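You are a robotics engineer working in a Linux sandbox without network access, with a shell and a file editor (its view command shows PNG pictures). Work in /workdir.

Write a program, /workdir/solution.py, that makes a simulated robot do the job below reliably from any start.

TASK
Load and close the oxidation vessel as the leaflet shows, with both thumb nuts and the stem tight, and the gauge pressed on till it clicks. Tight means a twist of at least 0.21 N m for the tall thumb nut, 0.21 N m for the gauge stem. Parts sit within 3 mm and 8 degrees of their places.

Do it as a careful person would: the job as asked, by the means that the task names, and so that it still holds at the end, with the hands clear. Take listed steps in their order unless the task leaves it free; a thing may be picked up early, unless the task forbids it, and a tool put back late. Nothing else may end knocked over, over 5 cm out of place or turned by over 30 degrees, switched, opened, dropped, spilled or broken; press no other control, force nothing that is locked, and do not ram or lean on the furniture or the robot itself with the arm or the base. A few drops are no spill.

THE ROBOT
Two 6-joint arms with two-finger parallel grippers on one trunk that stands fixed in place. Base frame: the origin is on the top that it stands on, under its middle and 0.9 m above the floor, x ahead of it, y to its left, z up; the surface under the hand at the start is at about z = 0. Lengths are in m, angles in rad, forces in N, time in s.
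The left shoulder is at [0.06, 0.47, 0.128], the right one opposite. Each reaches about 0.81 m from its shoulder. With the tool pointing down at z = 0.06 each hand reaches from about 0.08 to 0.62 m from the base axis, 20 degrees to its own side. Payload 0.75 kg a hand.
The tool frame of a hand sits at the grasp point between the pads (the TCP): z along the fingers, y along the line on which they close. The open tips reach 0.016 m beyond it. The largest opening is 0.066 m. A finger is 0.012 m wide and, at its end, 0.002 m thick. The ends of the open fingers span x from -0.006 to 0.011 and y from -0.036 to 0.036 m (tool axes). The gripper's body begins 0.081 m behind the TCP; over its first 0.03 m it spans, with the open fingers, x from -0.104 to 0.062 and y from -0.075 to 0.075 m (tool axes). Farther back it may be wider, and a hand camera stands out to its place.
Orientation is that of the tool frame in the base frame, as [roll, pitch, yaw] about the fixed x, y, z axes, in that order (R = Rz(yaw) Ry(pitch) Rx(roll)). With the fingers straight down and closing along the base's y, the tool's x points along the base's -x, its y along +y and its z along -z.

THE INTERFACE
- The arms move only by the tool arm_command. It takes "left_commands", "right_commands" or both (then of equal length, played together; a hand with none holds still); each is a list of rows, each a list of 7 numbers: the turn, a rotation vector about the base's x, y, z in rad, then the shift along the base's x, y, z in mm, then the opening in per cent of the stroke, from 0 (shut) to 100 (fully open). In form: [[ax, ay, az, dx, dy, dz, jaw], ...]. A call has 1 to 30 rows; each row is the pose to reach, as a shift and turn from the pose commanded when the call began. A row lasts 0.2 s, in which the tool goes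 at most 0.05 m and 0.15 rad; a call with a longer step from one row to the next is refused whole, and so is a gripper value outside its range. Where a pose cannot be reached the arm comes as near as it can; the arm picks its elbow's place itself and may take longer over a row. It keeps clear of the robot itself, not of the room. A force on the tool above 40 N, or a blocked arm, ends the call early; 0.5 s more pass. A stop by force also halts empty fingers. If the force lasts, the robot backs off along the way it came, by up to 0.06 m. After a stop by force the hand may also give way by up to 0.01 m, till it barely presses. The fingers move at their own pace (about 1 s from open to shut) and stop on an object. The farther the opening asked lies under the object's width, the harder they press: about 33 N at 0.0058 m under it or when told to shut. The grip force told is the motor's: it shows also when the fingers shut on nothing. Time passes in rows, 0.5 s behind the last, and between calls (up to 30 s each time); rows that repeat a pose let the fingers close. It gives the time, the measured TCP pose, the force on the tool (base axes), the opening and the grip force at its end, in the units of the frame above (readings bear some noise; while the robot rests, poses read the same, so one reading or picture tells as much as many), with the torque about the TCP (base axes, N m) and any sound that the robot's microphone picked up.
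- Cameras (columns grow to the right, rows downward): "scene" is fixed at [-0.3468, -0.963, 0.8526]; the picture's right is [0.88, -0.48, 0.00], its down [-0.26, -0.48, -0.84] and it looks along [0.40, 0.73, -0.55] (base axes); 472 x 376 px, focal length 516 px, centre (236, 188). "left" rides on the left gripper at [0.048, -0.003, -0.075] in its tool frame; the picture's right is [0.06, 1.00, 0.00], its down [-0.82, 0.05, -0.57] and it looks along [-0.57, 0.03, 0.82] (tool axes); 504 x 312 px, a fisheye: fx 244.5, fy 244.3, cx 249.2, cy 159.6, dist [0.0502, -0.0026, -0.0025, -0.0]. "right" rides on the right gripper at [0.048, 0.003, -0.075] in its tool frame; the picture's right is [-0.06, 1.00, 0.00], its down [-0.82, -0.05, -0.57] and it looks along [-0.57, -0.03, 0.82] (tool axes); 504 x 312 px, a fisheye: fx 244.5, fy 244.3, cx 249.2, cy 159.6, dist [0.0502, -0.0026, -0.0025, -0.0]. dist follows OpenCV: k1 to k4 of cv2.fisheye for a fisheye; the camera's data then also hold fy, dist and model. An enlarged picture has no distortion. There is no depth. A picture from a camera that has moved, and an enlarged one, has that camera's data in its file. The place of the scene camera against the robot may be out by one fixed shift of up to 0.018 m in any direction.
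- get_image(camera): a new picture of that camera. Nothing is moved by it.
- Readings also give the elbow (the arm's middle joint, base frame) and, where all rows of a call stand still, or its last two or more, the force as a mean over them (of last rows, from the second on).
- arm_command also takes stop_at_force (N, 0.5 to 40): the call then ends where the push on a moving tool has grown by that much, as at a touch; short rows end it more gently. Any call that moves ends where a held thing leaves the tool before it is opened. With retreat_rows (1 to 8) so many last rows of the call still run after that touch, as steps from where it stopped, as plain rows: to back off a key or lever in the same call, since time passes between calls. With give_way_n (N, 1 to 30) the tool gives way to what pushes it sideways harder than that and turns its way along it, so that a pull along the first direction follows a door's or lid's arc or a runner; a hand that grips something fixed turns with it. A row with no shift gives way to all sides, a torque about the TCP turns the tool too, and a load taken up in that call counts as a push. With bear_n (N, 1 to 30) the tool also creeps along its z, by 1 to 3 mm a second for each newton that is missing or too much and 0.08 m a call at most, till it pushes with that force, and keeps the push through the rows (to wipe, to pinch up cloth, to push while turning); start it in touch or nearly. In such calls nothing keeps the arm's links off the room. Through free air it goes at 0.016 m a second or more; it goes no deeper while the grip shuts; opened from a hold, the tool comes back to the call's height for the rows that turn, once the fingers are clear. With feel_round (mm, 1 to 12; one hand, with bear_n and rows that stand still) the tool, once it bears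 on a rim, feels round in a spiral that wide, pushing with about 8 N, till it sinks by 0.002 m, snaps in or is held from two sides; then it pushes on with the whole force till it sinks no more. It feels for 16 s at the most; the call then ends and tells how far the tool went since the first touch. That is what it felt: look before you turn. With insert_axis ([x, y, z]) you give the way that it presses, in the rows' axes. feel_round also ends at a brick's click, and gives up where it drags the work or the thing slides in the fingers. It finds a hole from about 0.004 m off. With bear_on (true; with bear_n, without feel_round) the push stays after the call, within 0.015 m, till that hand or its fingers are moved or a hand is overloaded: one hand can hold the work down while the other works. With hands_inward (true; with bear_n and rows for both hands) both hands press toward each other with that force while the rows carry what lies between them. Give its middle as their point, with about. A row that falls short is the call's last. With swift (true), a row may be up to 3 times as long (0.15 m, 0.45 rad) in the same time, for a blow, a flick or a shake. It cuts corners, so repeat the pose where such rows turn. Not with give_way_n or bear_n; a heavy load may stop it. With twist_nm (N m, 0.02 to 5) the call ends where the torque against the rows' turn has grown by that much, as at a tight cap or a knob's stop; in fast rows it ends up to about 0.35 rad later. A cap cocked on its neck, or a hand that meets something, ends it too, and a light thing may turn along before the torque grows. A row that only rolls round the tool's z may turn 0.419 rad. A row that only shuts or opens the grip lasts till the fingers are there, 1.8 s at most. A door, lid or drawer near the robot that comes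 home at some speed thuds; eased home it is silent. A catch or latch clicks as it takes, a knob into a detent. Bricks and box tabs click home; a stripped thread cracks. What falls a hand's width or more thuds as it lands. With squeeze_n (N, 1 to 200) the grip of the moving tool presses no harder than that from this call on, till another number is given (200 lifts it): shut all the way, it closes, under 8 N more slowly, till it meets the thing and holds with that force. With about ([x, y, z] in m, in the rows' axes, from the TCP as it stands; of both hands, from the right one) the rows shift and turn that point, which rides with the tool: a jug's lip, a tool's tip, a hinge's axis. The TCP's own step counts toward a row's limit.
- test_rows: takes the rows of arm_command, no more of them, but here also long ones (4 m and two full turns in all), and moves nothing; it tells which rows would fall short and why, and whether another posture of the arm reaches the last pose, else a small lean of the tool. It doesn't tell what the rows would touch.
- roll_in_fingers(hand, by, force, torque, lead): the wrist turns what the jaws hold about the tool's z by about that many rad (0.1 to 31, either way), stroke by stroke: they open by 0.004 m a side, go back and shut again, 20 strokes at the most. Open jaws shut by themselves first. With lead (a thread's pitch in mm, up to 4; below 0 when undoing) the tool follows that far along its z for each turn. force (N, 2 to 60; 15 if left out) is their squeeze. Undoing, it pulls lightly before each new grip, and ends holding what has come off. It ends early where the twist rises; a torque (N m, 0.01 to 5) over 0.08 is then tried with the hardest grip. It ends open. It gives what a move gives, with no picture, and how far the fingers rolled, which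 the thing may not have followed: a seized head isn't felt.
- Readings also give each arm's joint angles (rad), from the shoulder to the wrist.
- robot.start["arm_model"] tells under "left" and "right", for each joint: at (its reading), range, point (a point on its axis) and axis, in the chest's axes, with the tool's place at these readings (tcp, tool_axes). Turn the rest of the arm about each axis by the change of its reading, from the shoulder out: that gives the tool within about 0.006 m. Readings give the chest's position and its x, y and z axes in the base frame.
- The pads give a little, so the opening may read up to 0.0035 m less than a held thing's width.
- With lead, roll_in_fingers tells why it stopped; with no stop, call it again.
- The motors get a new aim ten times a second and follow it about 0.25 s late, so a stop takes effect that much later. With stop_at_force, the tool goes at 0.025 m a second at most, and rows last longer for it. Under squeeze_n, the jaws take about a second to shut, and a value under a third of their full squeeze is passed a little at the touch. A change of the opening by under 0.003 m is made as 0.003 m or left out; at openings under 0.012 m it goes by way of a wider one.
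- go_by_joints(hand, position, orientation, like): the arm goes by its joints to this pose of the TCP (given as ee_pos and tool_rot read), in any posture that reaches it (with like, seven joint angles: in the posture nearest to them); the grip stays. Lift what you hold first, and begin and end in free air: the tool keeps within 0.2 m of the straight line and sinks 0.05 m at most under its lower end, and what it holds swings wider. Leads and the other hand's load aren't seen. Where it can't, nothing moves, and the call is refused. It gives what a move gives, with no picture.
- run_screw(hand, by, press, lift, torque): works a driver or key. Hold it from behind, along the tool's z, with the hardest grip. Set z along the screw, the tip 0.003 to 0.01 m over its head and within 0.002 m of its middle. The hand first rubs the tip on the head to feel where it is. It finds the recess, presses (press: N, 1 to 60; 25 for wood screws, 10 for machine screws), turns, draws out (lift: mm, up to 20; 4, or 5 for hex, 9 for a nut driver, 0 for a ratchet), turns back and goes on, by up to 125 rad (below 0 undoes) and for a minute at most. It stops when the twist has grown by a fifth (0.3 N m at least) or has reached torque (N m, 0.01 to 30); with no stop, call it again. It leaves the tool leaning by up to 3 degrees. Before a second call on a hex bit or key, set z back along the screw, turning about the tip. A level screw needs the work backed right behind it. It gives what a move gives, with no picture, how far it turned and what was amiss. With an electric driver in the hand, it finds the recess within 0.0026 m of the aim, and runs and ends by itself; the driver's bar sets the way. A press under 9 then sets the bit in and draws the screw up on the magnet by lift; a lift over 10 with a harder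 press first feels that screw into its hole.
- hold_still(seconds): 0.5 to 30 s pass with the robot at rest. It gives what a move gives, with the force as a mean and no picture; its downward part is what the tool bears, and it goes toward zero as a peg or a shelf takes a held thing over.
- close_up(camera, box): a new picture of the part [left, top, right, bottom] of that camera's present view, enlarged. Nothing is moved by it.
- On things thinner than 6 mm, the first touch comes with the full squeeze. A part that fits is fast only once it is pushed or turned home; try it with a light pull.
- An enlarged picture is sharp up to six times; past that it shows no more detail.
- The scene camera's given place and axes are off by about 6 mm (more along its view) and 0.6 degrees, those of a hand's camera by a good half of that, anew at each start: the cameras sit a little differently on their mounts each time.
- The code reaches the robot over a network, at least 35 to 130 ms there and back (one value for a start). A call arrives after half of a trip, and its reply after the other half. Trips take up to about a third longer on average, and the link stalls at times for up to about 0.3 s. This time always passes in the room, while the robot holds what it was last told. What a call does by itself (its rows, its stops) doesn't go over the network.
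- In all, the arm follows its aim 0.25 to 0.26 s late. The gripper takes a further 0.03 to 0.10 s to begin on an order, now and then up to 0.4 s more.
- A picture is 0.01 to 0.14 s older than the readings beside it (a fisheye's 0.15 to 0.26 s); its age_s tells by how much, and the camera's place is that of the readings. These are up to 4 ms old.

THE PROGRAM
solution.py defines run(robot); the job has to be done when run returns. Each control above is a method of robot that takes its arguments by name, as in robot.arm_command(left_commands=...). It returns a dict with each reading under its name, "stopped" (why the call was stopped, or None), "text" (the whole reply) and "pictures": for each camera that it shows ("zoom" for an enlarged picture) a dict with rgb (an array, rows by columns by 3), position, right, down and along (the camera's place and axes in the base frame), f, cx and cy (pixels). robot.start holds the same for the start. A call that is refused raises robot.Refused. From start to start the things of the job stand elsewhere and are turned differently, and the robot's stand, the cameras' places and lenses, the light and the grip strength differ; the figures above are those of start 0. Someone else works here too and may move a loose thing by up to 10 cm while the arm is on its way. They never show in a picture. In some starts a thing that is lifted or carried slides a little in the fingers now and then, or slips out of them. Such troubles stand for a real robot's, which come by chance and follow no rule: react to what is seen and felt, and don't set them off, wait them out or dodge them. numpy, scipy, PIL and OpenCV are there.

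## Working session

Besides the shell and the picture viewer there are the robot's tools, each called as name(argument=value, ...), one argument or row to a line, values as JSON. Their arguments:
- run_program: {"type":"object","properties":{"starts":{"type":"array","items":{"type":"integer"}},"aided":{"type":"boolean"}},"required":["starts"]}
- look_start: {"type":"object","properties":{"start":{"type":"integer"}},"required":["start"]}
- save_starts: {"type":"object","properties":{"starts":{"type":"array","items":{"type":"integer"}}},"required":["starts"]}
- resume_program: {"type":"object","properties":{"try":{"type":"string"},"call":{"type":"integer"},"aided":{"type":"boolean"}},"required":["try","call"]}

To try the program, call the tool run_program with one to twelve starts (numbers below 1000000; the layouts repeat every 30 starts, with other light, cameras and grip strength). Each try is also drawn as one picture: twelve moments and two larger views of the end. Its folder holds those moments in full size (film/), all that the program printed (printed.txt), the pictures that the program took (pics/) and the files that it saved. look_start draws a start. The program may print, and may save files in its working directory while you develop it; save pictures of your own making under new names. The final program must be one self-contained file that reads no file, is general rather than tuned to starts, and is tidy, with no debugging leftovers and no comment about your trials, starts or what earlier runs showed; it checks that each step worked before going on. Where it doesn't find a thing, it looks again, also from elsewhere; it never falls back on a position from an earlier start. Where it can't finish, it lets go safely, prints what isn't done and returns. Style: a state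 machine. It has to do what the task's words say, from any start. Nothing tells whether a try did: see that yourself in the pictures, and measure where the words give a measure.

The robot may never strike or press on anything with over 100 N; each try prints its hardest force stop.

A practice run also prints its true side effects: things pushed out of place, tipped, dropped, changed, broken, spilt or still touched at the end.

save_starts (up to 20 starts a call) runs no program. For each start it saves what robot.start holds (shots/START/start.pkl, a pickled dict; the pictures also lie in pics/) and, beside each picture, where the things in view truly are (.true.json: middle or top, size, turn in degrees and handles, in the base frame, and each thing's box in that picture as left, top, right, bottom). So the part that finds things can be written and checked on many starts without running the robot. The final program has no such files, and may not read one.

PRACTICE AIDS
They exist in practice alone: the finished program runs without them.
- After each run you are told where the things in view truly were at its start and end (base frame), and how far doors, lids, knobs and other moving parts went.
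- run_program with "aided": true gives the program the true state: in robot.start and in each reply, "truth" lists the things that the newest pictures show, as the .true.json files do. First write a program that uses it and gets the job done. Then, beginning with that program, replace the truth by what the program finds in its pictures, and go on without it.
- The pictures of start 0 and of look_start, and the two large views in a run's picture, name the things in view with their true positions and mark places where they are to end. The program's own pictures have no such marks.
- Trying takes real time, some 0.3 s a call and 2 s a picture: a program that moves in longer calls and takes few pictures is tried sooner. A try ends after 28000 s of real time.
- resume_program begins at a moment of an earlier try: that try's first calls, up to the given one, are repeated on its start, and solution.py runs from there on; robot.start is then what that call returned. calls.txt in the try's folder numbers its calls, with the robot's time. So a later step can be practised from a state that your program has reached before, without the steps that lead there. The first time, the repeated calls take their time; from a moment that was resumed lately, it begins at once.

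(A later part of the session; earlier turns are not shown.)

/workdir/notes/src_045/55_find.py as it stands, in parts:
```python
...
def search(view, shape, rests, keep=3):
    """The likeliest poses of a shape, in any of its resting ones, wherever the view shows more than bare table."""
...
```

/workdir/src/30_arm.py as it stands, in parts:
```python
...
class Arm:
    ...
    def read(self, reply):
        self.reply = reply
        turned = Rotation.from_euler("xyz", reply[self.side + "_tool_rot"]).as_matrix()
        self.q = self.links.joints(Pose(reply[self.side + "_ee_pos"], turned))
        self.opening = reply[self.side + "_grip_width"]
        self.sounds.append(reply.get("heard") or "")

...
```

```bash
cd /workdir && cat src/60_scene.py && cat src/30_arm.py
```

```text
# ------------------------------------------------------------------- scene

ROUND = np.vstack([np.eye(3), -np.eye(3)])


class Scene(Room):
    """The room with the vessel and its parts, and the looks that keep track of them."""

    def __init__(self, arms):
        super().__init__(arms)
        self.arms = arms
        self.vessel = Thing("vessel", VESSEL, seated=True)
        self.sightings = []
        self.empty_places = []
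        self.seen = None
        liner, head = Part("liner", self.vessel), Part("head", self.vessel)
        cover, stem = Part("cover", liner), Part("stem", head)
        self.parts = [liner, Part("coil", liner), cover, Part("spring", cover), Part("ring", cover), head,
                      *[Part(name, self.vessel, x) for name in ("washer", "nut") for x in (STUD, -STUD)],
                      Part("gasket", head), stem, Part("gauge", stem)]
        self.things += [self.vessel] + self.parts

    def stack(self, without=None):
        """The vessel and all that is seated on it, as one shape."""
        shape = VESSEL
        for part in self.parts:
            if part.seated and part is not without and part.name != "coil":
                shape = shape.plus(part.shape, self.vessel.pose.inverse() @ part.pose)
        return shape

    def sight_vessel(self, arm, shot, blur):
        """Adds a picture of the vessel to the calibration; False if it does not show it well."""
        view, known = arm.view(shot), sum(sighting[0] is arm for sighting in self.sightings)
        found = fit(view, VESSEL, [self.vessel.pose], spread(0.03 / (1 + known) ** 0.6, 0.06), tries=8)
        if found.quality < 0.48 or found.count < 200:
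            return False
        self.sightings.append((arm, shot[1], view.camera.inverse() @ found.pose, blur))
        self.vessel.pose = calibrate(self.sightings, self.arms, self.vessel.pose)
        return True

    def find_vessel(self, shots):
        rests, fits = resting(VESSEL, 0, 12)[:6], []
        for arm, shot in shots:
            view = arm.view(shot)
            for pose in search(view, VESSEL, rests, keep=1):
                found = fit(view, VESSEL, [pose], spread(0.02, (0.06, 0.06, 0.2)), tries=2)
                if found.count > 100 and np.linalg.norm(found.pose.p[:2]) > 0.12:
                    fits.append((found.quality * min(found.count, 300), found.pose, view, arm, shot))
        fits.sort(key=lambda entry: -entry[0])
        for _, pose, _, arm, shot in fits:
            if not self.sightings:
                same = {view: other for _, other, view, _, _ in fits if np.linalg.norm(other.p - pose.p) < 0.09}
                self.vessel.pose = headed(VESSEL, pose, same)
            if np.linalg.norm(pose.p - self.vessel.pose.p) < 0.09:
                self.sight_vessel(arm, shot, 2.5)
        if not self.sightings:
            raise Trouble("the vessel is not to be seen")

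    def locate(self, parts, shots, fallen=False, surer=0.0):
        """Looks for the parts in the shots and sets the poses of those that it finds."""
        views, stack = [arm.view(shot) for arm, shot in shots], [(self.stack(), self.vessel.pose)]
        for view in views:
            view.hide(self.leaflet.at(list(itertools.product([0], (-0.215, 0.215), (0, 0.31)))))
            for part in self.parts:
                if part.pose and not part.seated:
                    view.hide(part.skin)
        for name, kind in KINDS.items():
            wanted = [part for part in parts if part.name == name]
            rests = kind.standing + (kind.fallen if fallen else kind.lying if kind.thread else [])
            width = 0.52 + 0.12 * sum(part.searches for part in wanted)
            places = self.candidates(views, kind, rests, stack, kind.sure + surer, width) if wanted else ()
            for part, (score, pose, each) in zip(wanted, places):
                part.pose = part.last_seen = headed(HEAD, pose, each) if name == "head" and pose.lean < 0.3 else pose
                log("located", name, round(score, 2), part.middle, np.degrees(pose.lean).round())
                if kind.flat and (pose.p[2] > RIB_LEVEL or not fallen):
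                    self.find_ribs([arm.view(shot) for arm, shot in shots], part)
                for view in views:
                    view.hide(each.get(view, pose).at(kind.shape.skin()))

    def candidates(self, views, kind, rests, others, least, width):
        """The places, up to so far beside the vessel, where the views show a part of this kind; the surest first."""
        shape, tried = kind.shape, []
        for view in views:
            for pose in search(view, shape, rests):
                middle = pose.at(shape.middle)
                known = any(np.linalg.norm(middle - other.at(shape.middle)) < 0.012
                            and (score > 0.5 or np.linalg.norm(other.R - pose.R) < 0.3) for score, other, _ in tried)
                free = abs(middle[1] - self.vessel.pose.p[1]) < width and self.distance(middle[None], self.boards)[0] > 0
                if free and not known:
                    found = judge(views, shape, pose, others)
                    tried.append(judge(views, shape, found[1], others) if found[0] > 0.6 * kind.sure else found)
        sure = []
        for score, pose, each in sorted(tried, key=lambda found: -found[0]):
            middle = pose.at(shape.middle)
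            score *= 0.7 ** sum(its is kind and np.linalg.norm(middle - place) < 0.02 for its, place in self.empty_places)
            if score > least and all(np.linalg.norm((middle - other.at(shape.middle))[:2]) > 1.9 * shape.radius
                                     for _, other, _ in sure):
                sure.append((score, pose, each))
        log("  candidates", [round(found[0], 2) for found in sorted(tried, key=lambda found: -found[0])[:6]])
        return sure

    def find_ribs(self, views, part):
        """Finds the board that a flat part lies on, and so the way its rib runs."""
        board = self.boards[part.name == "gasket"]
        pose = find_board(views, board, part)
        part.rib_heading = pose and pose.yaw + np.pi / 2
        board.pose = pose or board.pose

    def hiding(self, part):
        """The things near a part that may hide some of it."""
        return [(thing.shape, thing.pose) for thing in [self.vessel] + self.parts if thing is not part and thing.pose
                and np.linalg.norm(thing.middle - part.middle) < thing.shape.size + part.shape.size + 0.03]

    def as_seen(self, pose):
        """A place on the vessel, by the latest sight of the vessel."""
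        return self.seen @ self.vessel.pose.inverse() @ pose

    def sight(self, arm, part, doubt):
        """Fits a resting part again; gives its pose as seen from where the hand is."""
        if part.seated:
            self.inspect(arm, part, min(doubt, 4 * MM))
            return self.as_seen(part.pose)
        kind, guess, lean, others = part.kind, part.pose, 0.03 + 5 * doubt, self.hiding(part)
        if guess.lean < (0.3 if part.name == "spring" else 0.12):
            guess, lean = guess.moved(0, turn_vector(swing(guess.axis, UP)), part.middle), 0.012
        rests = [rest.moved(part.middle * [1, 1, 0]) for rest in kind.standing + kind.fallen if doubt > 5 * MM]
        view = arm.look(part.skin, 0.006 + 2.5 * doubt)
        close = spread((doubt, doubt, 1.5 * MM + 0.25 * doubt), (lean, lean, 0.02 + 10 * doubt))
        loose = spread((doubt + 2 * MM, doubt + 2 * MM, 5 * MM), 0.15 if rests or kind.flat else 2 * lean)
        found = fit_anyhow(view, part.shape, guess, close, [guess] + rests, loose, others)
        if part.name == "head" and rests and found.pose.lean < 0.3:
            found = fit_ears(view, found.pose, close, others)
        if found.quality < 0.24:
            self.empty_places.append((part.kind, part.middle))
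            part.pose = None
            raise Trouble("the %s is not where it was" % part.name)
        part.pose = part.last_seen = found.pose
        return found.pose

    def sight_held(self, arm, part, view, others=()):
        """Fits the held part; it may have slid, swivelled and turned between the pads."""
        tool = arm.pose
        held, grip = tool @ part.in_hand, tool.at([3.5 * MM, 0, 12 * MM])
        swivel = 0.015 if part.name == "spring" else 0.11
        close = spread((1.2 * MM, 0.5 * MM, 1.2 * MM), (0.015, 0.03, 0.03), tool.R)
        found = fit_anyhow(view, part.shape, held, close,
                           [held.moved(0, k * swivel * tool.R[:, 1], grip) for k in (0, -0.8, 0.8, -2, 2, -4, 4)],
                           spread((5 * MM, 0.7 * MM, 5 * MM), (0.03, swivel, 0.03), tool.R), others)
        if part.name == "head":
            found = fit_ears(view, found.pose, close, others)
        if found.quality < 0.22:
            raise Trouble("the %s is not seen in the hand" % part.name)
        part.in_hand = tool.inverse() @ found.pose

    def sight_both(self, arm, part, doubt):
        """Fits the held part and the vessel in one picture; gives the pose of the part's base as seen from here."""
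        held, stack = arm.pose @ part.in_hand, self.stack()
        entry = part.seat(height=part.kind.entry - part.kind.seat)
        view = arm.look(np.vstack([held.at(part.shape.skin()), entry.at(0.035 * ROUND)]))
        self.sight_held(arm, part, view, [(stack, self.seen)])
        found = fit(view, stack, [self.seen], spread((doubt, doubt, min(doubt, 2.5 * MM)), 0.01),
                    [(part.shape, arm.pose @ part.in_hand)])
        if found.quality < 0.22:
            raise Trouble("the vessel is not seen under the %s" % part.name)
        self.seen = found.pose
        return self.as_seen(part.base.pose)

    def inspect(self, arm, part, doubt):
        """Takes a picture of the part's seat, and fits the vessel in it."""
        seat = self.as_seen(part.seat())
        view = arm.look(seat.at(np.vstack([part.shape.skin(), 0.035 * ROUND])))
        self.seen = fit(view, self.stack(part), [self.seen], spread(doubt, 0.01), [(part.shape, seat)]).pose
        return view

    def off_seat(self, view, part):
        """The fit of a part against its seat, or None if the view does not show it there."""
        seat, others = self.as_seen(part.seat()), [(self.stack(part), self.seen)]
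        found = fit_anyhow(view, part.shape, seat, spread((MM, MM, 1.5 * MM + part.kind.thread / 2), 0.02),
                           [seat] + [seat @ pose for pose in part.kind.hooked],
                           spread((2.5 * MM, 2.5 * MM, 6 * MM), (0.12, 0.12, 0.03)), others)
        if part.name in ("head", "washer", "stem"):
            there = found.quality > 0.37 + 0.4 * min(found.pose.lean, 0.55)
        else:
            there = found.quality > 0.27 and (part.name in ("coil", "nut")
                                              or likeness(view, part.shape, found.pose, others) > 0.6)
        if part.name == "head":
            found.pose = headed(HEAD, found.pose, {view: found.pose})
        found.pose = seat.inverse() @ found.pose
        log("inspect", part.name, found.quality, there, found.pose.p * 1000, np.degrees(found.pose.lean))
        sunk = found.pose.p[2] < -(3 if part.name == "ring" else 6) * MM - part.kind.thread / 2
        return found if there and found.count > 70 and not sunk else None
# --------------------------------------------------------------------- arm

TOOL = np.array([[0.0, 0, 1], [0, 1, 0], [-1, 0, 0]])
LOWEST = np.array([-2.9, 0.22, 0.38, -1.9, 0.3, -2.88])
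HIGHEST = np.array([2.9, 2.6, 2.75, 1.9, 2.13, 2.88])
PLAY = np.array([6, 11, 6, 3.5, 3.5, 8]) * 0.001
TIP = np.array([0, 0, 15.5]) * MM


class Linkage:
    """Kinematics: heading, shoulder, elbow, forearm roll, wrist pitch, wrist roll."""

    def __init__(self, model, chest):
        points = np.array(model["point"])
        self.shoulder = points[1] + chest
        self.upper = np.linalg.norm(points[3] - points[1])
        self.fore = np.linalg.norm(points[5] - points[3])
        self.hand = np.linalg.norm(model["tcp"] - points[5])

    def elbow(self, q):
        return self.shoulder + self.upper * turn(q[0] * UP) @ [np.cos(q[1]), 0, np.sin(q[1])]

    def pose(self, q):
        R = turn(q[0] * UP) @ turn([0, q[2] - q[1], 0])
        wrist = self.elbow(q) + self.fore * R[:, 0]
        R = R @ turn([q[3], 0, 0]) @ turn([0, q[4], 0]) @ turn([q[5], 0, 0]) @ TOOL
        return Pose(wrist + self.hand * R[:, 2], R)

    def joints(self, pose):
        w = pose.p - self.hand * pose.axis - self.shoulder
        a, b = self.upper, self.fore
        bend = np.arccos(np.clip((w @ w - a * a - b * b) / (2 * a * b), -1, 1))
        heading = np.arctan2(w[1], w[0])
        lift = np.arctan2(w[2], np.hypot(w[0], w[1])) + np.arctan2(b * np.sin(bend), a + b * np.cos(bend))
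        M = (turn(heading * UP) @ turn([0, bend - lift, 0])).T @ pose.R @ TOOL.T
        return np.array([heading, lift, bend, np.arctan2(M[1, 0], -M[2, 0]),
                         np.arccos(np.clip(M[0, 0], -1, 1)), np.arctan2(M[0, 1], M[0, 2])])


def finger_points(opening, levels):
    """Corners of both fingers' cross-sections at the given z of the tool frame."""
    back = (15.5 * MM - np.array(levels) * MM)[:, None]
    section = np.array([[8.6, 0], [3.8, 0], [-1.1, 0], [-1.1, 2.1], [3.8, 2.1], [8.6, 2.1]]) * MM
    growth = np.array([[0.2, 0.1], [0, 0.1], [-0.36, 0.1], [-0.3, 0.42], [0, 0.42], [0.2, 0.42]])
    x, y = (section + back[..., None] * growth).reshape(-1, 2).T
    z = np.repeat(np.array(levels) * MM, len(section))
    return [np.c_[x, side * (y + opening / 2), z] for side in (1, -1)]


def box_points(xs, ys, zs):
    sides = [np.linspace(a, b, 2 + int((b - a) / 22)) * MM for a, b in (xs, ys, zs)]
    return np.array(list(itertools.product(*sides)))


HAND_BODY = np.vstack([box_points((-21, 21), (-75, 75), (-100, -80)), box_points((-30, 28), (-75, 75), (-112, -106)),
                       box_points((40, 64), (-14, 14), (-95, -68)), box_points((-104, -40), (-26, 26), (-150, -98)),
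                       box_points((-35, 35), (-35, 35), (-230, -120))])


class Trouble(Exception):
    """A step cannot go on as planned."""


class Arm:
    """One arm with its gripper and camera. All poses are true ones, as far as calibrated."""

    def __init__(self, robot, side, sounds):
        self.robot, self.side, self.sign, self.sounds = robot, side, 1 if side == "left" else -1, sounds
        self.links = Linkage(robot.start["arm_model"][side], robot.start["chest position"])
        self.read(robot.start)
        self.lens = {key: robot.start["pictures"][side][key] for key in ("f", "cx", "cy", "dist")}
        self.mount = Pose(np.array([47.9, -2.85 * self.sign, -74.3]) * MM,
                          Rotation.from_euler("xyz", [-0.6125, 0.0007, np.pi / 2 - 0.06 * self.sign]).as_matrix())
        self.errors = np.zeros(9)
        self.aim, self.slack = self.q, np.zeros(6)
        self.jaw = 100.0

    def read(self, reply):
        self.reply = reply
        turned = Rotation.from_euler("xyz", reply[self.side + "_tool_rot"]).as_matrix()
        self.q = self.links.joints(Pose(reply[self.side + "_ee_pos"], turned))
        self.opening = reply[self.side + "_grip_width"]
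        self.sounds.append(reply.get("heard") or "")

    @property
    def pose(self):
        return self.links.pose(self.q + self.errors[:6])

    @property
    def aimed(self):
        """Where the tool would be if nothing held it back."""
        return self.links.pose(self.aim + self.errors[:6])

    def camera(self, q, errors):
        """The camera's pose, given the errors of the joint readings and of its mount's angles."""
        return self.links.pose(q + errors[:6]) @ self.mount.moved(0, errors[6:])

    def joints(self, pose):
        return self.links.joints(pose) - self.errors[:6]

    def reaches(self, pose, spare=0.0):
        q = self.joints(pose)
        return bool(np.all((q > LOWEST + spare) & (q < HIGHEST - spare)))

    def nearest(self, pose):
        """The pose itself, or one next to it that the joints allow. Where it is too far, the hand leans."""
        hinge = unit(np.cross(pose.p - self.links.shoulder, UP))
        for lean in np.arange(0, 0.9, 0.01):
            q = self.joints(pose.moved(0, lean * hinge))
            if q[2] > LOWEST[2] and q[4] < HIGHEST[4]:
                break
        return self.links.pose(np.clip(q, LOWEST - 0.04, HIGHEST + 0.04) + self.errors[:6])

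    def path(self, start, goal, step, spin, straight=True):
        """Poses from start to goal, along a straight line or as if the joints moved evenly."""
        a, b = self.links.joints(start), self.links.joints(goal)
        marks = [self.links.pose(q) for q in np.linspace(a, b, 5)]
        count = 1 + int(4 * max(max(np.linalg.norm(y.p - x.p) / step, np.linalg.norm(turn_vector(y.R @ x.R.T)) / spin)
                                for x, y in zip(marks, marks[1:])))
        shares = np.arange(1, count + 1) / count
        poses = [self.links.pose(a + (b - a) * t) for t in shares]
        if not straight:
            return poses
        spun = turn_vector(goal.R @ start.R.T)
        steady = np.linalg.norm(spun) < 0.2 and abs(b[5] - a[5]) < 3
        return [Pose(start.p + (goal.p - start.p) * t, turn(spun * t) @ start.R if steady else pose.R)
                for t, pose in zip(shares, poses)]

    def order(self, q):
        """What the motors must be told for the joints to rest at q, against weight and friction."""
        forearm = np.cos(q[2] - q[1])
        return q + PLAY * self.slack + [0, 0.024 * np.cos(q[1]) + 0.006 * forearm, -0.01 * forearm, 0, 0, 0]

    def send(self, orders, **options):
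        """Sends joint orders as rows, the first being the one in force; False if the robot stopped early."""
        here, *poses = map(self.links.pose, orders)
        rows = [[*turn_vector(pose.R @ here.R.T).tolist(), *((pose.p - here.p) / MM).tolist(), self.jaw]
                for pose in poses]
        self.read(self.robot.arm_command(**{self.side + "_commands": rows}, **options))
        if self.reply["stopped"]:
            self.aim = self.q
        return not self.reply["stopped"]

    def follow(self, poses, trust=1.0, rest=0, **options):
        """Runs through the poses; False if the robot stopped early.

        trust is the share of the final miss that later moves make up for: none where the tool may touch.
        """
        orders = [self.order(self.aim)]
        for q in map(self.joints, poses):
            self.slack, self.aim = np.clip(self.slack + (q - self.aim) / 0.003, -1, 1), q
            a, b = self.links.pose(orders[-1]), self.links.pose(self.order(q))
            parts = 1 + int(max(np.linalg.norm(b.p - a.p) / 0.047, np.linalg.norm(turn_vector(b.R @ a.R.T)) / 0.138))
            orders += list(np.linspace(orders[-1], self.order(q), parts + 1)[1:])
        orders += orders[-1:] * rest
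        if not all(self.send(orders[first:first + 31], **options) for first in range(0, len(orders) - 1, 30)):
            return False
        self.aim = self.aim + trust * (self.q - self.aim)
        return True

    def move(self, goal, speed=0.15, **options):
        return self.follow(self.path(self.aimed, goal, 0.2 * speed, 0.125), **options)

    def lead_in(self, goal):
        """The last poses before a goal. Coming the same way each time, the joints stick the same way."""
        back = 0.012 * UP + 0.007 * unit(np.cross(UP, goal.p - self.links.shoulder))
        return [self.nearest(goal.moved(back * share)) for share in (1, 1, 0.93, 0.8, 0.62, 0.42, 0.23, 0.08)] + [goal]

    def approach(self, goal, within, tries=4, point=(0, 0, 0)):
        """Backs off a little and comes down on the goal, till a point of the tool is right over its place."""
        poses = self.lead_in(goal)
        for k in range(tries):
            self.follow(self.path(self.aimed, poses[0], 0.01, 0.1)[:-1] + poses, 1 / (1 + k), rest=1)
            miss = goal.at(point) - self.pose.at(point)
            log("   approach", miss * 1000)
            if np.linalg.norm(miss * [1, 1, 0.12]) < within * (1 + 0.15 * k):
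                break

    def push(self, shift, speed=0.04, rest=1, **options):
        """Moves on from where the tool aims, expecting a touch."""
        return self.move(self.aimed.moved(shift), speed, trust=0, rest=rest, **options)

    def back_off(self, distance, way=None):
        """Draws the hand back along its fingers, or along the given way."""
        tool = self.pose
        self.aim = self.q
        self.move(self.nearest(tool.moved(distance * (-tool.axis if way is None else way))), 0.08, rest=1)

    def spin(self, angle, step=0.4, **options):
        """Rolls the wrist; gives how far it has turned."""
        start, axis = self.q[5], self.links.pose(self.order(self.aim)).axis
        rows = [[*(axis * part).tolist(), 0, 0, 0, self.jaw] for part in np.linspace(0, angle, 2 + int(abs(angle) / step))]
        self.read(self.robot.arm_command(**{self.side + "_commands": rows[1:]}, **options))
        self.aim, self.slack[5] = np.r_[self.aim[:5], self.q[5]], np.sign(angle)
        return self.q[5] - start

    @property
    def twist(self):
        """The torque with which the fingers turn a thing, the wrist's own friction included."""
        return -self.pose.axis @ self.reply[self.side + "_moment"]

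    def bear(self, force, rows):
        """Presses straight down with a force."""
        self.send([self.aim] * (1 + rows), bear_n=force, insert_axis=[0, 0, -1])
        self.aim = self.q

    def open_to(self, width, **options):
        self.jaw = float(np.clip((width + 0.7 * MM) / (0.68 * MM), 0, 100)) if width > 0 else 0.0
        self.send([self.aim] * 2, **options)

    def snap(self, box):
        """An enlarged picture, with the joint readings and the opening that go with it."""
        picture = self.robot.close_up(camera=self.side, box=[int(edge) for edge in box])["pictures"]["zoom"]
        return picture, self.q, self.opening

    def view(self, shot):
        picture, q, opening = shot
        tool = self.links.pose(q + self.errors[:6])
        fingers = [tool.at(points) for points in finger_points(opening - 1 * MM, (16, -45))]
        return View(picture, self.camera(q, self.errors), fingers)

    def box_round(self, points, margin):
        """The square of the camera's picture that holds the points."""
        v = self.camera(self.q, self.errors).local(points)
        aside = np.hypot(v[:, 0], v[:, 1]) + 1e-9
        angle = np.arctan2(aside, v[:, 2])
        bent = self.lens["f"] * angle * (1 + self.lens["dist"][0] * angle ** 2)
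        pixels = np.clip([self.lens["cx"], self.lens["cy"]] + v[:, :2] * (bent / aside)[:, None], 0, [504, 312])
        half = np.clip(np.ptp(pixels, axis=0).max() / 2 + self.lens["f"] * margin / np.linalg.norm(v, axis=1).min(),
                       42, 130)
        x, y = np.clip((pixels.min(0) + pixels.max(0)) / 2, half, np.array([504, 312]) - half)
        return x - half, y - half, x + half, y + half

    def look(self, points, margin=0.008):
        return self.view(self.snap(self.box_round(points, margin)))

    def find_camera(self, shots):
        """Sets the camera's place on the hand by the outline of the finger tips, which all shots share."""
        picture, _, opening = shots[0]
        picture = dict(picture, rgb=np.percentile([shot[0]["rgb"] for shot in shots], 75, axis=0))
        corners = np.array([[8.6, 0, 15.5], [-1.1, 0, 15.5], [-12.4, 3.05, -15.8], [8.6, 2.06, 15.5], [15, 15.3, -15.8]])
        corners = corners * MM + [0, opening / 2, 0]
        points, along = [], []
        for side in ([1, 1, 1], [1, -1, 1]):
            for a, b, count, first, last in ((0, 1, 8, 0.15, 0.85), (1, 2, 14, 0.06, 0.7), (3, 4, 14, 0.06, 0.45)):
                way = corners[b] - corners[a]
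                points += [(corners[a] + way * t) * side for t in np.linspace(first, last, count)]
                along += [way * side] * count
        points, along, view, shift = np.array(points), np.array(along), View(picture, self.mount), np.zeros(3)
        for reach in (40, 25, 12, 6, 3, 3):
            pixels = view.pixel(points - shift)
            way = unit(view.pixel(points - shift + 0.01 * along) - pixels)
            normal = np.c_[way[:, 1], -way[:, 0]]
            inside = np.repeat(pixels.reshape(2, -1, 2).mean(1), len(pixels) // 2, 0)
            normal *= np.sign(((pixels - inside) * normal).sum(1))[:, None]
            offset, clear = nearest_edges(view, pixels, normal, np.zeros(len(pixels)), np.ones(len(pixels)), reach)
            found = pixels + normal * offset[:, None]
            best = least_squares(lambda s: ((view.pixel(points - s * MM) - found) * normal).sum(1) * clear,
                                 shift / MM, loss="cauchy", f_scale=reach / 4)
            shift = best.x * MM
        if np.mean((abs(best.fun) < 1.5) & (clear > 0.5)) < 0.6:
            raise Trouble("the %s camera does not show the finger tips" % self.side)
        self.mount = self.mount.moved(shift)
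```

```bash
cd /workdir && W=220 dev/lg 048_start148 180 330 "grasp miss|grasp depth" | head -120; cat dev/raw.py; ls runs/048_start148/pics | head -5
```

```text
[180 360] approach [1.53 -0.58 1.86]
[181 363] approach [-0.18 -0.06 -1.35]
[182 363] f106_RING q 0.70 n 358 p [280.8 20.2 114.8] d [0. 0. -0.] lean 0.1
[182 363] f107_mix q 0.57 n 841 p [281. 20.8 -0.9] d [0.2 0.1 0.5] lean 0.4
[182 363] miss [0.15 -0.18 -0.86] [-0.11 -0.07 -0. ]
[182 363] STATE insert ring left
[184 365] f108_RING q 0.68 n 343 p [281.2 18.7 110. ] d [0. -0. -0.] lean 0.0
[184 365] f109_mix q 0.55 n 885 p [281. 20.6 -1.6] d [-0.3 -0. -0.7] lean 0.3
[184 365] lowered [0.59 -1.54 23.78] wanted 22.2692 0.0395 [0.5, 0.4, 0.6]
[184 365] TRUTH insert ring [([0.291, 0.019, 0.114], 0, 0.111, 82.0)]
[184 365] STATE release ring left
[187 369] STATE check ring left
[188 369] f110_mix q 0.44 n 1495 p [280.8 20.8 -0.8] d [-0.1 -0.3 0.8] lean 0.7
[188 369] f111_RING q 0.19 n 321 p [279.6 20. 88.4] d [-1. 0.2 1.4] lean 0.8
[188 369] f112_RING q 0.74 n 473 p [280.9 18.6 101.1] d [0.7 -1.5 0.6] lean 27.2
[188 369] inspect ring 0.7371 True [-0.98 -0.36 14.15] 26.682
[188 369] f113_SPRING q 0.48 n 246 p [280.3 19.5 108.5] d [-0.2 0.1 -0.4] lean 0.6
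[188 369] f114_SPRING q 0.56 n 180 p [279.1 18.6 106.1] d [-1.5 -0.8 -2.8] lean 0.8
[188 369] inspect spring 0.4776 True [0.04 0.24 -0.44] 0.1171
[188 369] TROUBLE check the ring is not home [([0.291, 0.018, 0.104], 27, 0.084, 78.0)]
[188 369] STATE recover ring left
[188 369] STATE plan ring left
[188 369] PLAN 0.95 left (51, 3, 0) tilt 0 [-1.1 0.83 0.99 -0.02 1.36 -1.67] None
[188 369] STATE reach ring left
[192 380] f115_mix q 0.51 n 1551 p [279.8 20.4 -0.8] d [-0.3 -0.2 -0.9] lean 0.7
[193 384] approach [-0.22 -0.75 -1.36]
[194 384] f116_mix q 0.46 n 1551 p [279.8 20.5 -0.9] d [-0. 0.2 -0.1] lean 0.6
[196 386] f117_mix q 0.30 n 1524 p [280.3 20.4 -0.5] d [0.5 -0.2 0.4] lean 0.7
[197 388] STOP arm_command stopped in row 4 (left hand): the force on the tool passed its limit at 47 N (the readings are from after the stop); the commanded pose is now the measured one
[197 388] NOTE arm_command stopped in row 4 (left hand) the force on the tool passed its limit at 47 N (the readings are from after the stop); the commanded pose is now the measured one
[198 388] f118_mix q 0.34 n 1499 p [279.5 21. 0.9] d [-0.8 0.1 1.4] lean 1.1
[198 388] TROUBLE reach the fingers do not get round the ring [([0.291, 0.017, 0.104], 27, 0.083, 77.0)]
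[198 388] STATE recover ring left
[201 392] STATE check ring left
[202 392] f119_mix q 0.38 n 1703 p [280. 20.7 1.1] d [0.5 -0.5 0.2] lean 1.3
[202 392] f120_RING q 0.20 n 297 p [279.7 19.6 87.8] d [0.2 0.8 -1.1] lean 1.1
[202 392] f121_RING q 0.73 n 517 p [280.6 17.9 100.9] d [1.6 -1.1 -1.6] lean 27.7
[202 392] inspect ring 0.7271 True [-0.61 -1.15 12.01] 26.9405
[202 392] f122_SPRING q 0.55 n 308 p [279.3 18.1 110.2] d [-0. -0.2 -0.7] lean 1.3
[202 392] f123_SPRING q 0.58 n 216 p [280.1 18.5 105.7] d [1.5 0.8 -5.2] lean 6.5
[202 392] inspect spring 0.5542 True [-0.24 0.08 -0.65] 0.5466
[202 392] TRUTH check ring [([0.291, 0.017, 0.104], 27, 0.083, 77.0)]
[202 392] STATE plan ring left
[202 392] PLAN 0.94 left (51, 3, 0) tilt 0 [-1.11 0.83 0.99 -0.02 1.36 1.47] None
[202 392] STATE reach ring left
[206 403] f124_mix q 0.29 n 1611 p [281.4 20.1 1. ] d [1.9 -0.3 1. ] lean 0.5
[207 407] approach [-0.66 -0.23 0.95]
[208 407] f125_mix q 0.33 n 1550 p [280.7 21.1 -0.1] d [-0.4 0.2 -1.1] lean 1.3
[210 410] f126_mix q 0.38 n 1273 p [280.5 21.3 0.4] d [0. 0.5 0.4] lean 1.2
[210 410] TRUTH reach ring [([0.293, 0.015, 0.105], 33, 0.082, 80.0)]
[210 410] STATE press ring left
[211 413] PRESS 5 [0.2, 0.5, 8.2] [279.37 16.01 105.85] [([0.293, 0.015, 0.105], 34, 0.081, 79.0)]
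[214 417] STATE check ring left
[215 417] f127_mix q 0.40 n 1514 p [279.8 21.8 -1.1] d [-1.5 0.8 -1.5] lean 0.6
[215 417] f128_RING q 0.27 n 271 p [279.5 21.5 85.6] d [-0.3 0.6 -1.1] lean 0.7
[215 417] f129_RING q 0.52 n 116 p [279.1 20.8 82.9] d [-0.6 0. -3.7] lean 3.6
[215 417] inspect ring 0.2664 False [0.57 0.33 -1.09] 0.1745
[215 417] TRUTH check ring [([0.291, 0.017, 0.105], 34, 0.081, 81.0)]
[215 417] STATE revisit ring left
[216 420] STATE check ring left
[217 420] f130_mix q 0.54 n 1222 p [281.1 20.5 -1.3] d [0.7 0.4 -1.3] lean 0.5
[217 420] f131_RING q 0.20 n 292 p [281.9 22. 86.7] d [1.6 1.7 0.2] lean 0.6
[217 420] f132_RING q 0.71 n 550 p [281.3 18.3 102. ] d [1.7 -2.7 1.8] lean 33.9
[217 420] inspect ring 0.7107 True [-1.96 -1.26 15.49] 34.1097
[217 420] f133_SPRING q 0.69 n 262 p [280.4 20.1 107.5] d [0.5 -0.2 -1. ] lean 0.9
[217 420] inspect spring 0.6902 True [-0.16 -0.39 -0.98] 1.1792
[217 420] TROUBLE check the ring is not home [([0.291, 0.017, 0.105], 34, 0.081, 81.0)]
[217 420] STATE recover ring left
[217 420] STATE plan ring left
[217 420] PLAN 0.94 left (51, 3, 0) tilt 0 [-1.11 0.83 0.98 -0.02 1.36 1.48] None
[217 420] STATE reach ring left
[220 426] f134_mix q 0.39 n 1544 p [280.5 21.3 0.3] d [0.7 1.3 0.3] lean 0.1
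[221 430] approach [-1.59 -0.77 0.21]
[222 433] approach [1.49 -0.31 -0.48]
[223 436] approach [-0.86 0.32 -0.71]
[224 436] f135_mix q 0.42 n 1527 p [280.7 20.9 1. ] d [0.3 -0. 0.7] lean 0.3
[226 438] f136_mix q 0.37 n 1279 p [280.5 20.2 -0.8] d [0.3 -1. -1.8] lean 0.6
[228 440] f137_mix q 0.40 n 1313 p [280.8 20.9 0.3] d [0.2 0.2 1.1] lean 0.7
[228 440] TRUTH reach ring [([0.292, 0.016, 0.105], 33, 0.081, 81.0)]
[228 440] STATE press ring left
[229 443] PRESS 5 [1.1, -1.4, 8.0] [279.33 15.51 102.31] [([0.293, 0.012, 0.11], 48, 0.078, 77.0)]
[232 447] STATE check ring left
[233 447] f138_mix q 0.41 n 1556 p [280.9 21.1 -0.8] d [-0.5 0.3 -1.2] lean 0.4
[233 447] f139_RING q 0.29 n 303 p [280.4 21.6 86.4] d [-0.3 1.1 -0.6] lean 0.2
[233 447] f140_RING q 0.66 n 586 p [281.8 18.7 102.5] d [1.6 -2.3 1.9] lean 33.0
[233 447] inspect ring 0.6565 True [-1.66 -1.18 15.52] 32.7548
[233 447] f141_SPRING q 0.55 n 307 p [280.8 20.5 108.3] d [0.1 0.2 -0.7] lean 0.7
[233 447] f142_SPRING q 0.61 n 250 p [280.1 19.7 106.8] d [-0.6 -0.6 -2.2] lean 0.6
[233 447] inspect spring 0.5516 True [0.14 -0.21 -0.71] 0.6353
[233 447] TROUBLE check the ring is not home [([0.292, 0.018, 0.105], 33, 0.081, 81.0)]
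[233 447] STATE recover ring left
[233 447] STATE plan ring left
[234 453] PLAN 0.64 right (51, 3, 0) tilt 0 [1.14 0.7 0.77 0.01 1.47 -2.58] None
[234 453] STATE reach ring right
[238 463] f143_mix q 0.42 n 1539 p [280.2 19.7 0.9] d [0.6 -0.2 0.9] lean 0.1
[239 467] approach [-1.13 1.35 -1.92]
[240 470] approach [0.07 -0.44 2.44]
[241 470] f144_mix q 0.35 n 1478 p [280. 19.1 0.9] d [0.2 -0.7 0. ] lean 0.5
[243 472] f145_mix q 0.36 n 1306 p [280.1 19.1 0.6] d [0.1 -0. -0.3] lean 0.5
[243 472] TRUTH reach ring [([0.292, 0.017, 0.105], 34, 0.081, 81.0)]
[243 472] STATE press ring right
[244 476] PRESS 5 [2.2, 5.2, 7.4] [280.93 15.57 103.95] [([0.294, 0.013, 0.11], 47, 0.079, 78.0)]
[247 479] STATE check ring right
[248 479] f146_mix q 0.41 n 1564 p [280.1 19.9 1.2] d [-0.2 0.7 0.7] lean 0.3
[248 479] f147_RING q 0.38 n 271 p [281.1 20.9 87.7] d [0.5 1.3 -1.4] lean 0.6
[248 479] f148_RING q 0.50 n 395 p [278.6 17.8 99. ] d [-1.6 -2.5 -3.7] lean 30.6
[248 479] inspect ring 0.5031 True [-1.78 1.97 9.96] 30.3753
[248 479] f149_SPRING q 0.51 n 296 p [280.8 20.1 109.9] d [0.2 0.5 -1.1] lean 0.8
[248 479] f150_SPRING q 0.54 n 302 p [280.9 20. 111.1] d [0.2 0.6 0.1] lean 1.0
[248 479] inspect spring 0.513 True [0.48 -0.18 -1.14] 0.6173
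[248 479] TROUBLE check the ring is not home [([0.291, 0.018, 0.105], 31, 0.083, 83.0)]
[248 479] STATE recover ring right
[248 479] STATE plan ring right
[248 479] PLAN 0.60 right (51, 3, 0) tilt 0 [1.14 0.68 0.72 0.01 1.49 0.69] None
[248 479] STATE reach ring right
[252 490] f151_mix q 0.43 n 1534 p [280.2 19.1 1.4] d [0.4 -1.1 1.4] lean 0.3
[253 494] approach [-1.91 -0.33 -9.52]
[254 496] approach [1.27 0.1 8.16]
[255 499] approach [0.17 -0.01 3.74]
[256 499] f152_mix q 0.40 n 1474 p [280.3 19. 1.2] d [0.1 -0.2 -0.2] lean 0.4
# raw.py RUN cols width calls... : montage of the program's pictures
import sys,glob,cv2,os
sys.path.insert(0,'/workdir/dev'); from mont import mont
R=sorted(glob.glob('/workdir/runs/%s*'%sys.argv[1]))[-1]; ims=[]
C=[l.split()[0] for l in open(R+'/calls.txt') if 'close_up' in l]; F=sorted(glob.glob(R+'/pics/*_zoom.png'),key=lambda f:int(os.path.basename(f).split('_')[0]))
print(len(C),len(F)); M=dict(zip(C,F))
for n in sys.argv[4:]:
    im=cv2.imread(M[n]); cv2.putText(im,n,(5,25),0,.9,(0,0,255),2); ims.append(im)
mont(ims,'/workdir/view/m.png',int(sys.argv[2]),w=int(sys.argv[3]))
000_left.json
000_left.png
000_right.json
000_right.png
000_scene.json
```

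```bash
cd /workdir && export OMP_NUM_THREADS=1 OPENBLAS_NUM_THREADS=1; python3 dev/raw.py 048_start148 4 450 188 194 196 198 202 208 210 215 217 226 228 233
```

```text
113 113
```

View /workdir/view/m.png

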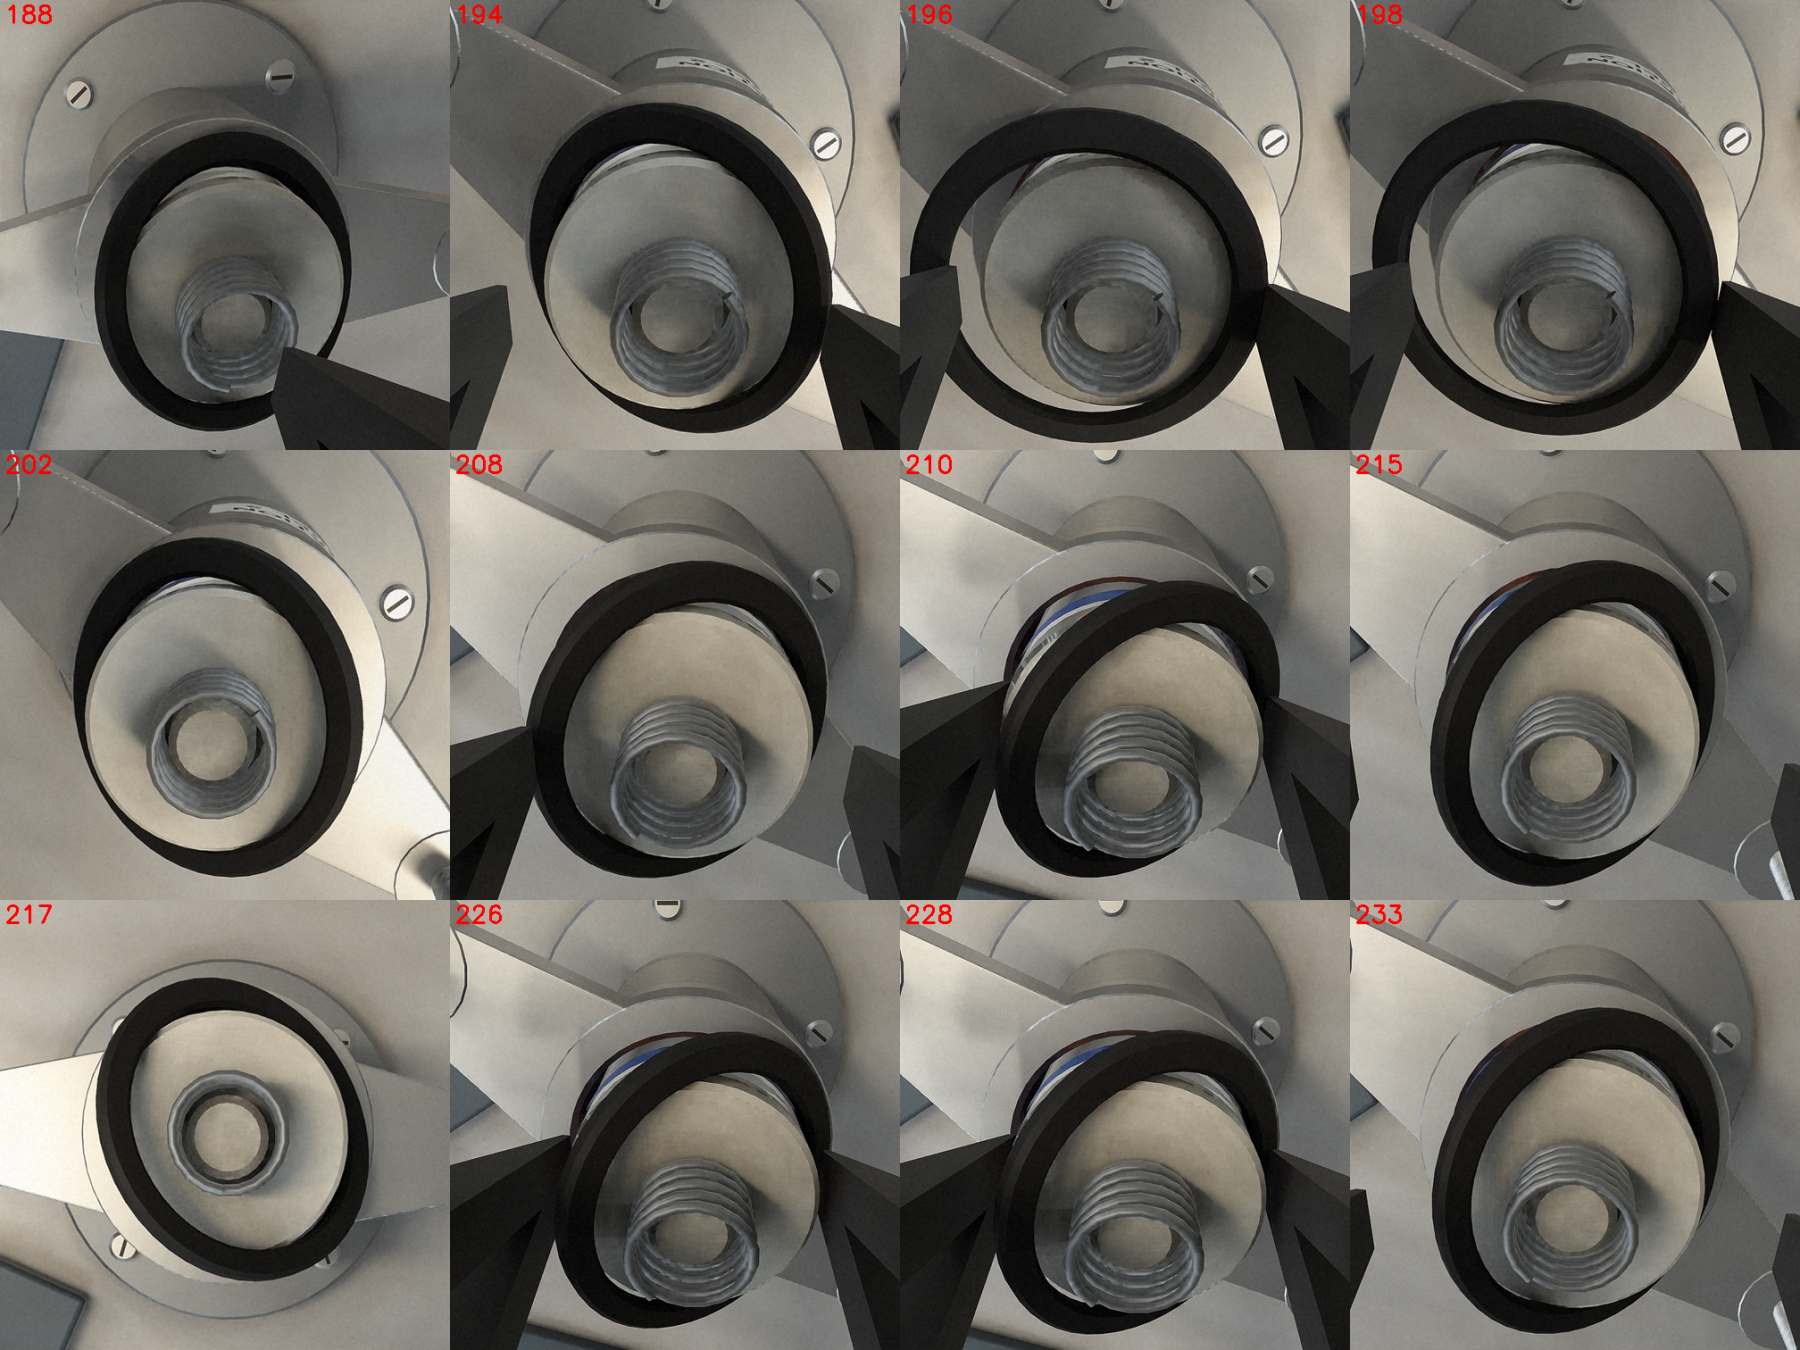

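```bash
cd /workdir; ls runs | sed 's/_start.*//' | sort | uniq -c | tail -15; cat dev/lg
```

```text
     12 033
      1 034
      1 035
      1 036
      1 037
      1 038
     12 039
     12 040
     12 041
      4 042
     12 043
     12 044
     12 045
      1 047
     12 048
#!/bin/bash
# lg RUN_START from to [grep -v pattern]
d=$(ls -d /workdir/runs/$1* | tail -1)
awk -v a=${2:-0} -v b=${3:-99999} '{n=substr($1,2)+0; if($0 !~ /^\[/ || (n>=a && n<=b)) print}' $d/log.txt | grep -v -E "joints allow|of its own|stops so far|${4:-   approach}" | sed -e 's/  */ /g' -e 's/\[ /[/g' -e 's/np.float64//g'| cut -c1-${W:-240}
```

```bash
cd /workdir && cat > dev/ringstat.py <<'EOF'
import sys,glob,re
for run in sys.argv[1].split(','):
    for R in sorted(glob.glob('/workdir/runs/%s_*'%run)):
        try: L=open(R+'/printed.txt').read().splitlines()
        except: continue
        out=[];low=None;on=False
        for l in L:
            if 'STATE' in l: on=' ring ' in l+' '
            if not on: continue
            if 'lowered' in l:
                m=re.search(r'lowered \[([^\]]*)\]',l); out.append('| drop[%s]'%' '.join('%.1f'%float(x) for x in m.group(1).split()))
            m=re.search(r'inspect ring (\S+) (\S+) \[([^\]]*)\] (\S+)',l)
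            if m and m.group(2)=='True': out.append('%.0f'%float(m.group(4)))
            if 'PRESS' in l: out.append('P')
            if 'do not get round' in l: out.append('x')
            if 'does not go in' in l: out.append('n')
        print(R.split('/')[-1],' '.join(out))
EOF
python3 dev/ringstat.py 038,039,040,041,042,043,045,048
```

```text
038_start46 
039_start58 
039_start59 
039_start60 
039_start63 
039_start66 
039_start67 
039_start68 
039_start71 
039_start75 
039_start80 
039_start84 
039_start86 
040_start100 
040_start101 
040_start90 
040_start91 
040_start92 
040_start93 
040_start94 
040_start95 
040_start96 
040_start97 
040_start98 
040_start99 
041_start102 
041_start103 
041_start104 
041_start105 
041_start106 
041_start107 
041_start108 
041_start109 
041_start110 
041_start111 
041_start112 
041_start113 
042_start30 
042_start33 
042_start36 
042_start45 
043_start114 
043_start115 
043_start116 
043_start117 
043_start118 
043_start119 
043_start120 
043_start121 
043_start122 
043_start123 
043_start124 
043_start143 
045_start127 
045_start128 
045_start132 
045_start134 
045_start137 
045_start138 
045_start139 
045_start140 
045_start141 
045_start142 
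045_start144 
045_start145 
048_start127 
048_start138 
048_start140 
048_start144 
048_start146 
048_start147 
048_start148 
048_start149 
048_start150 
048_start151 
048_start152 
048_start153 
```

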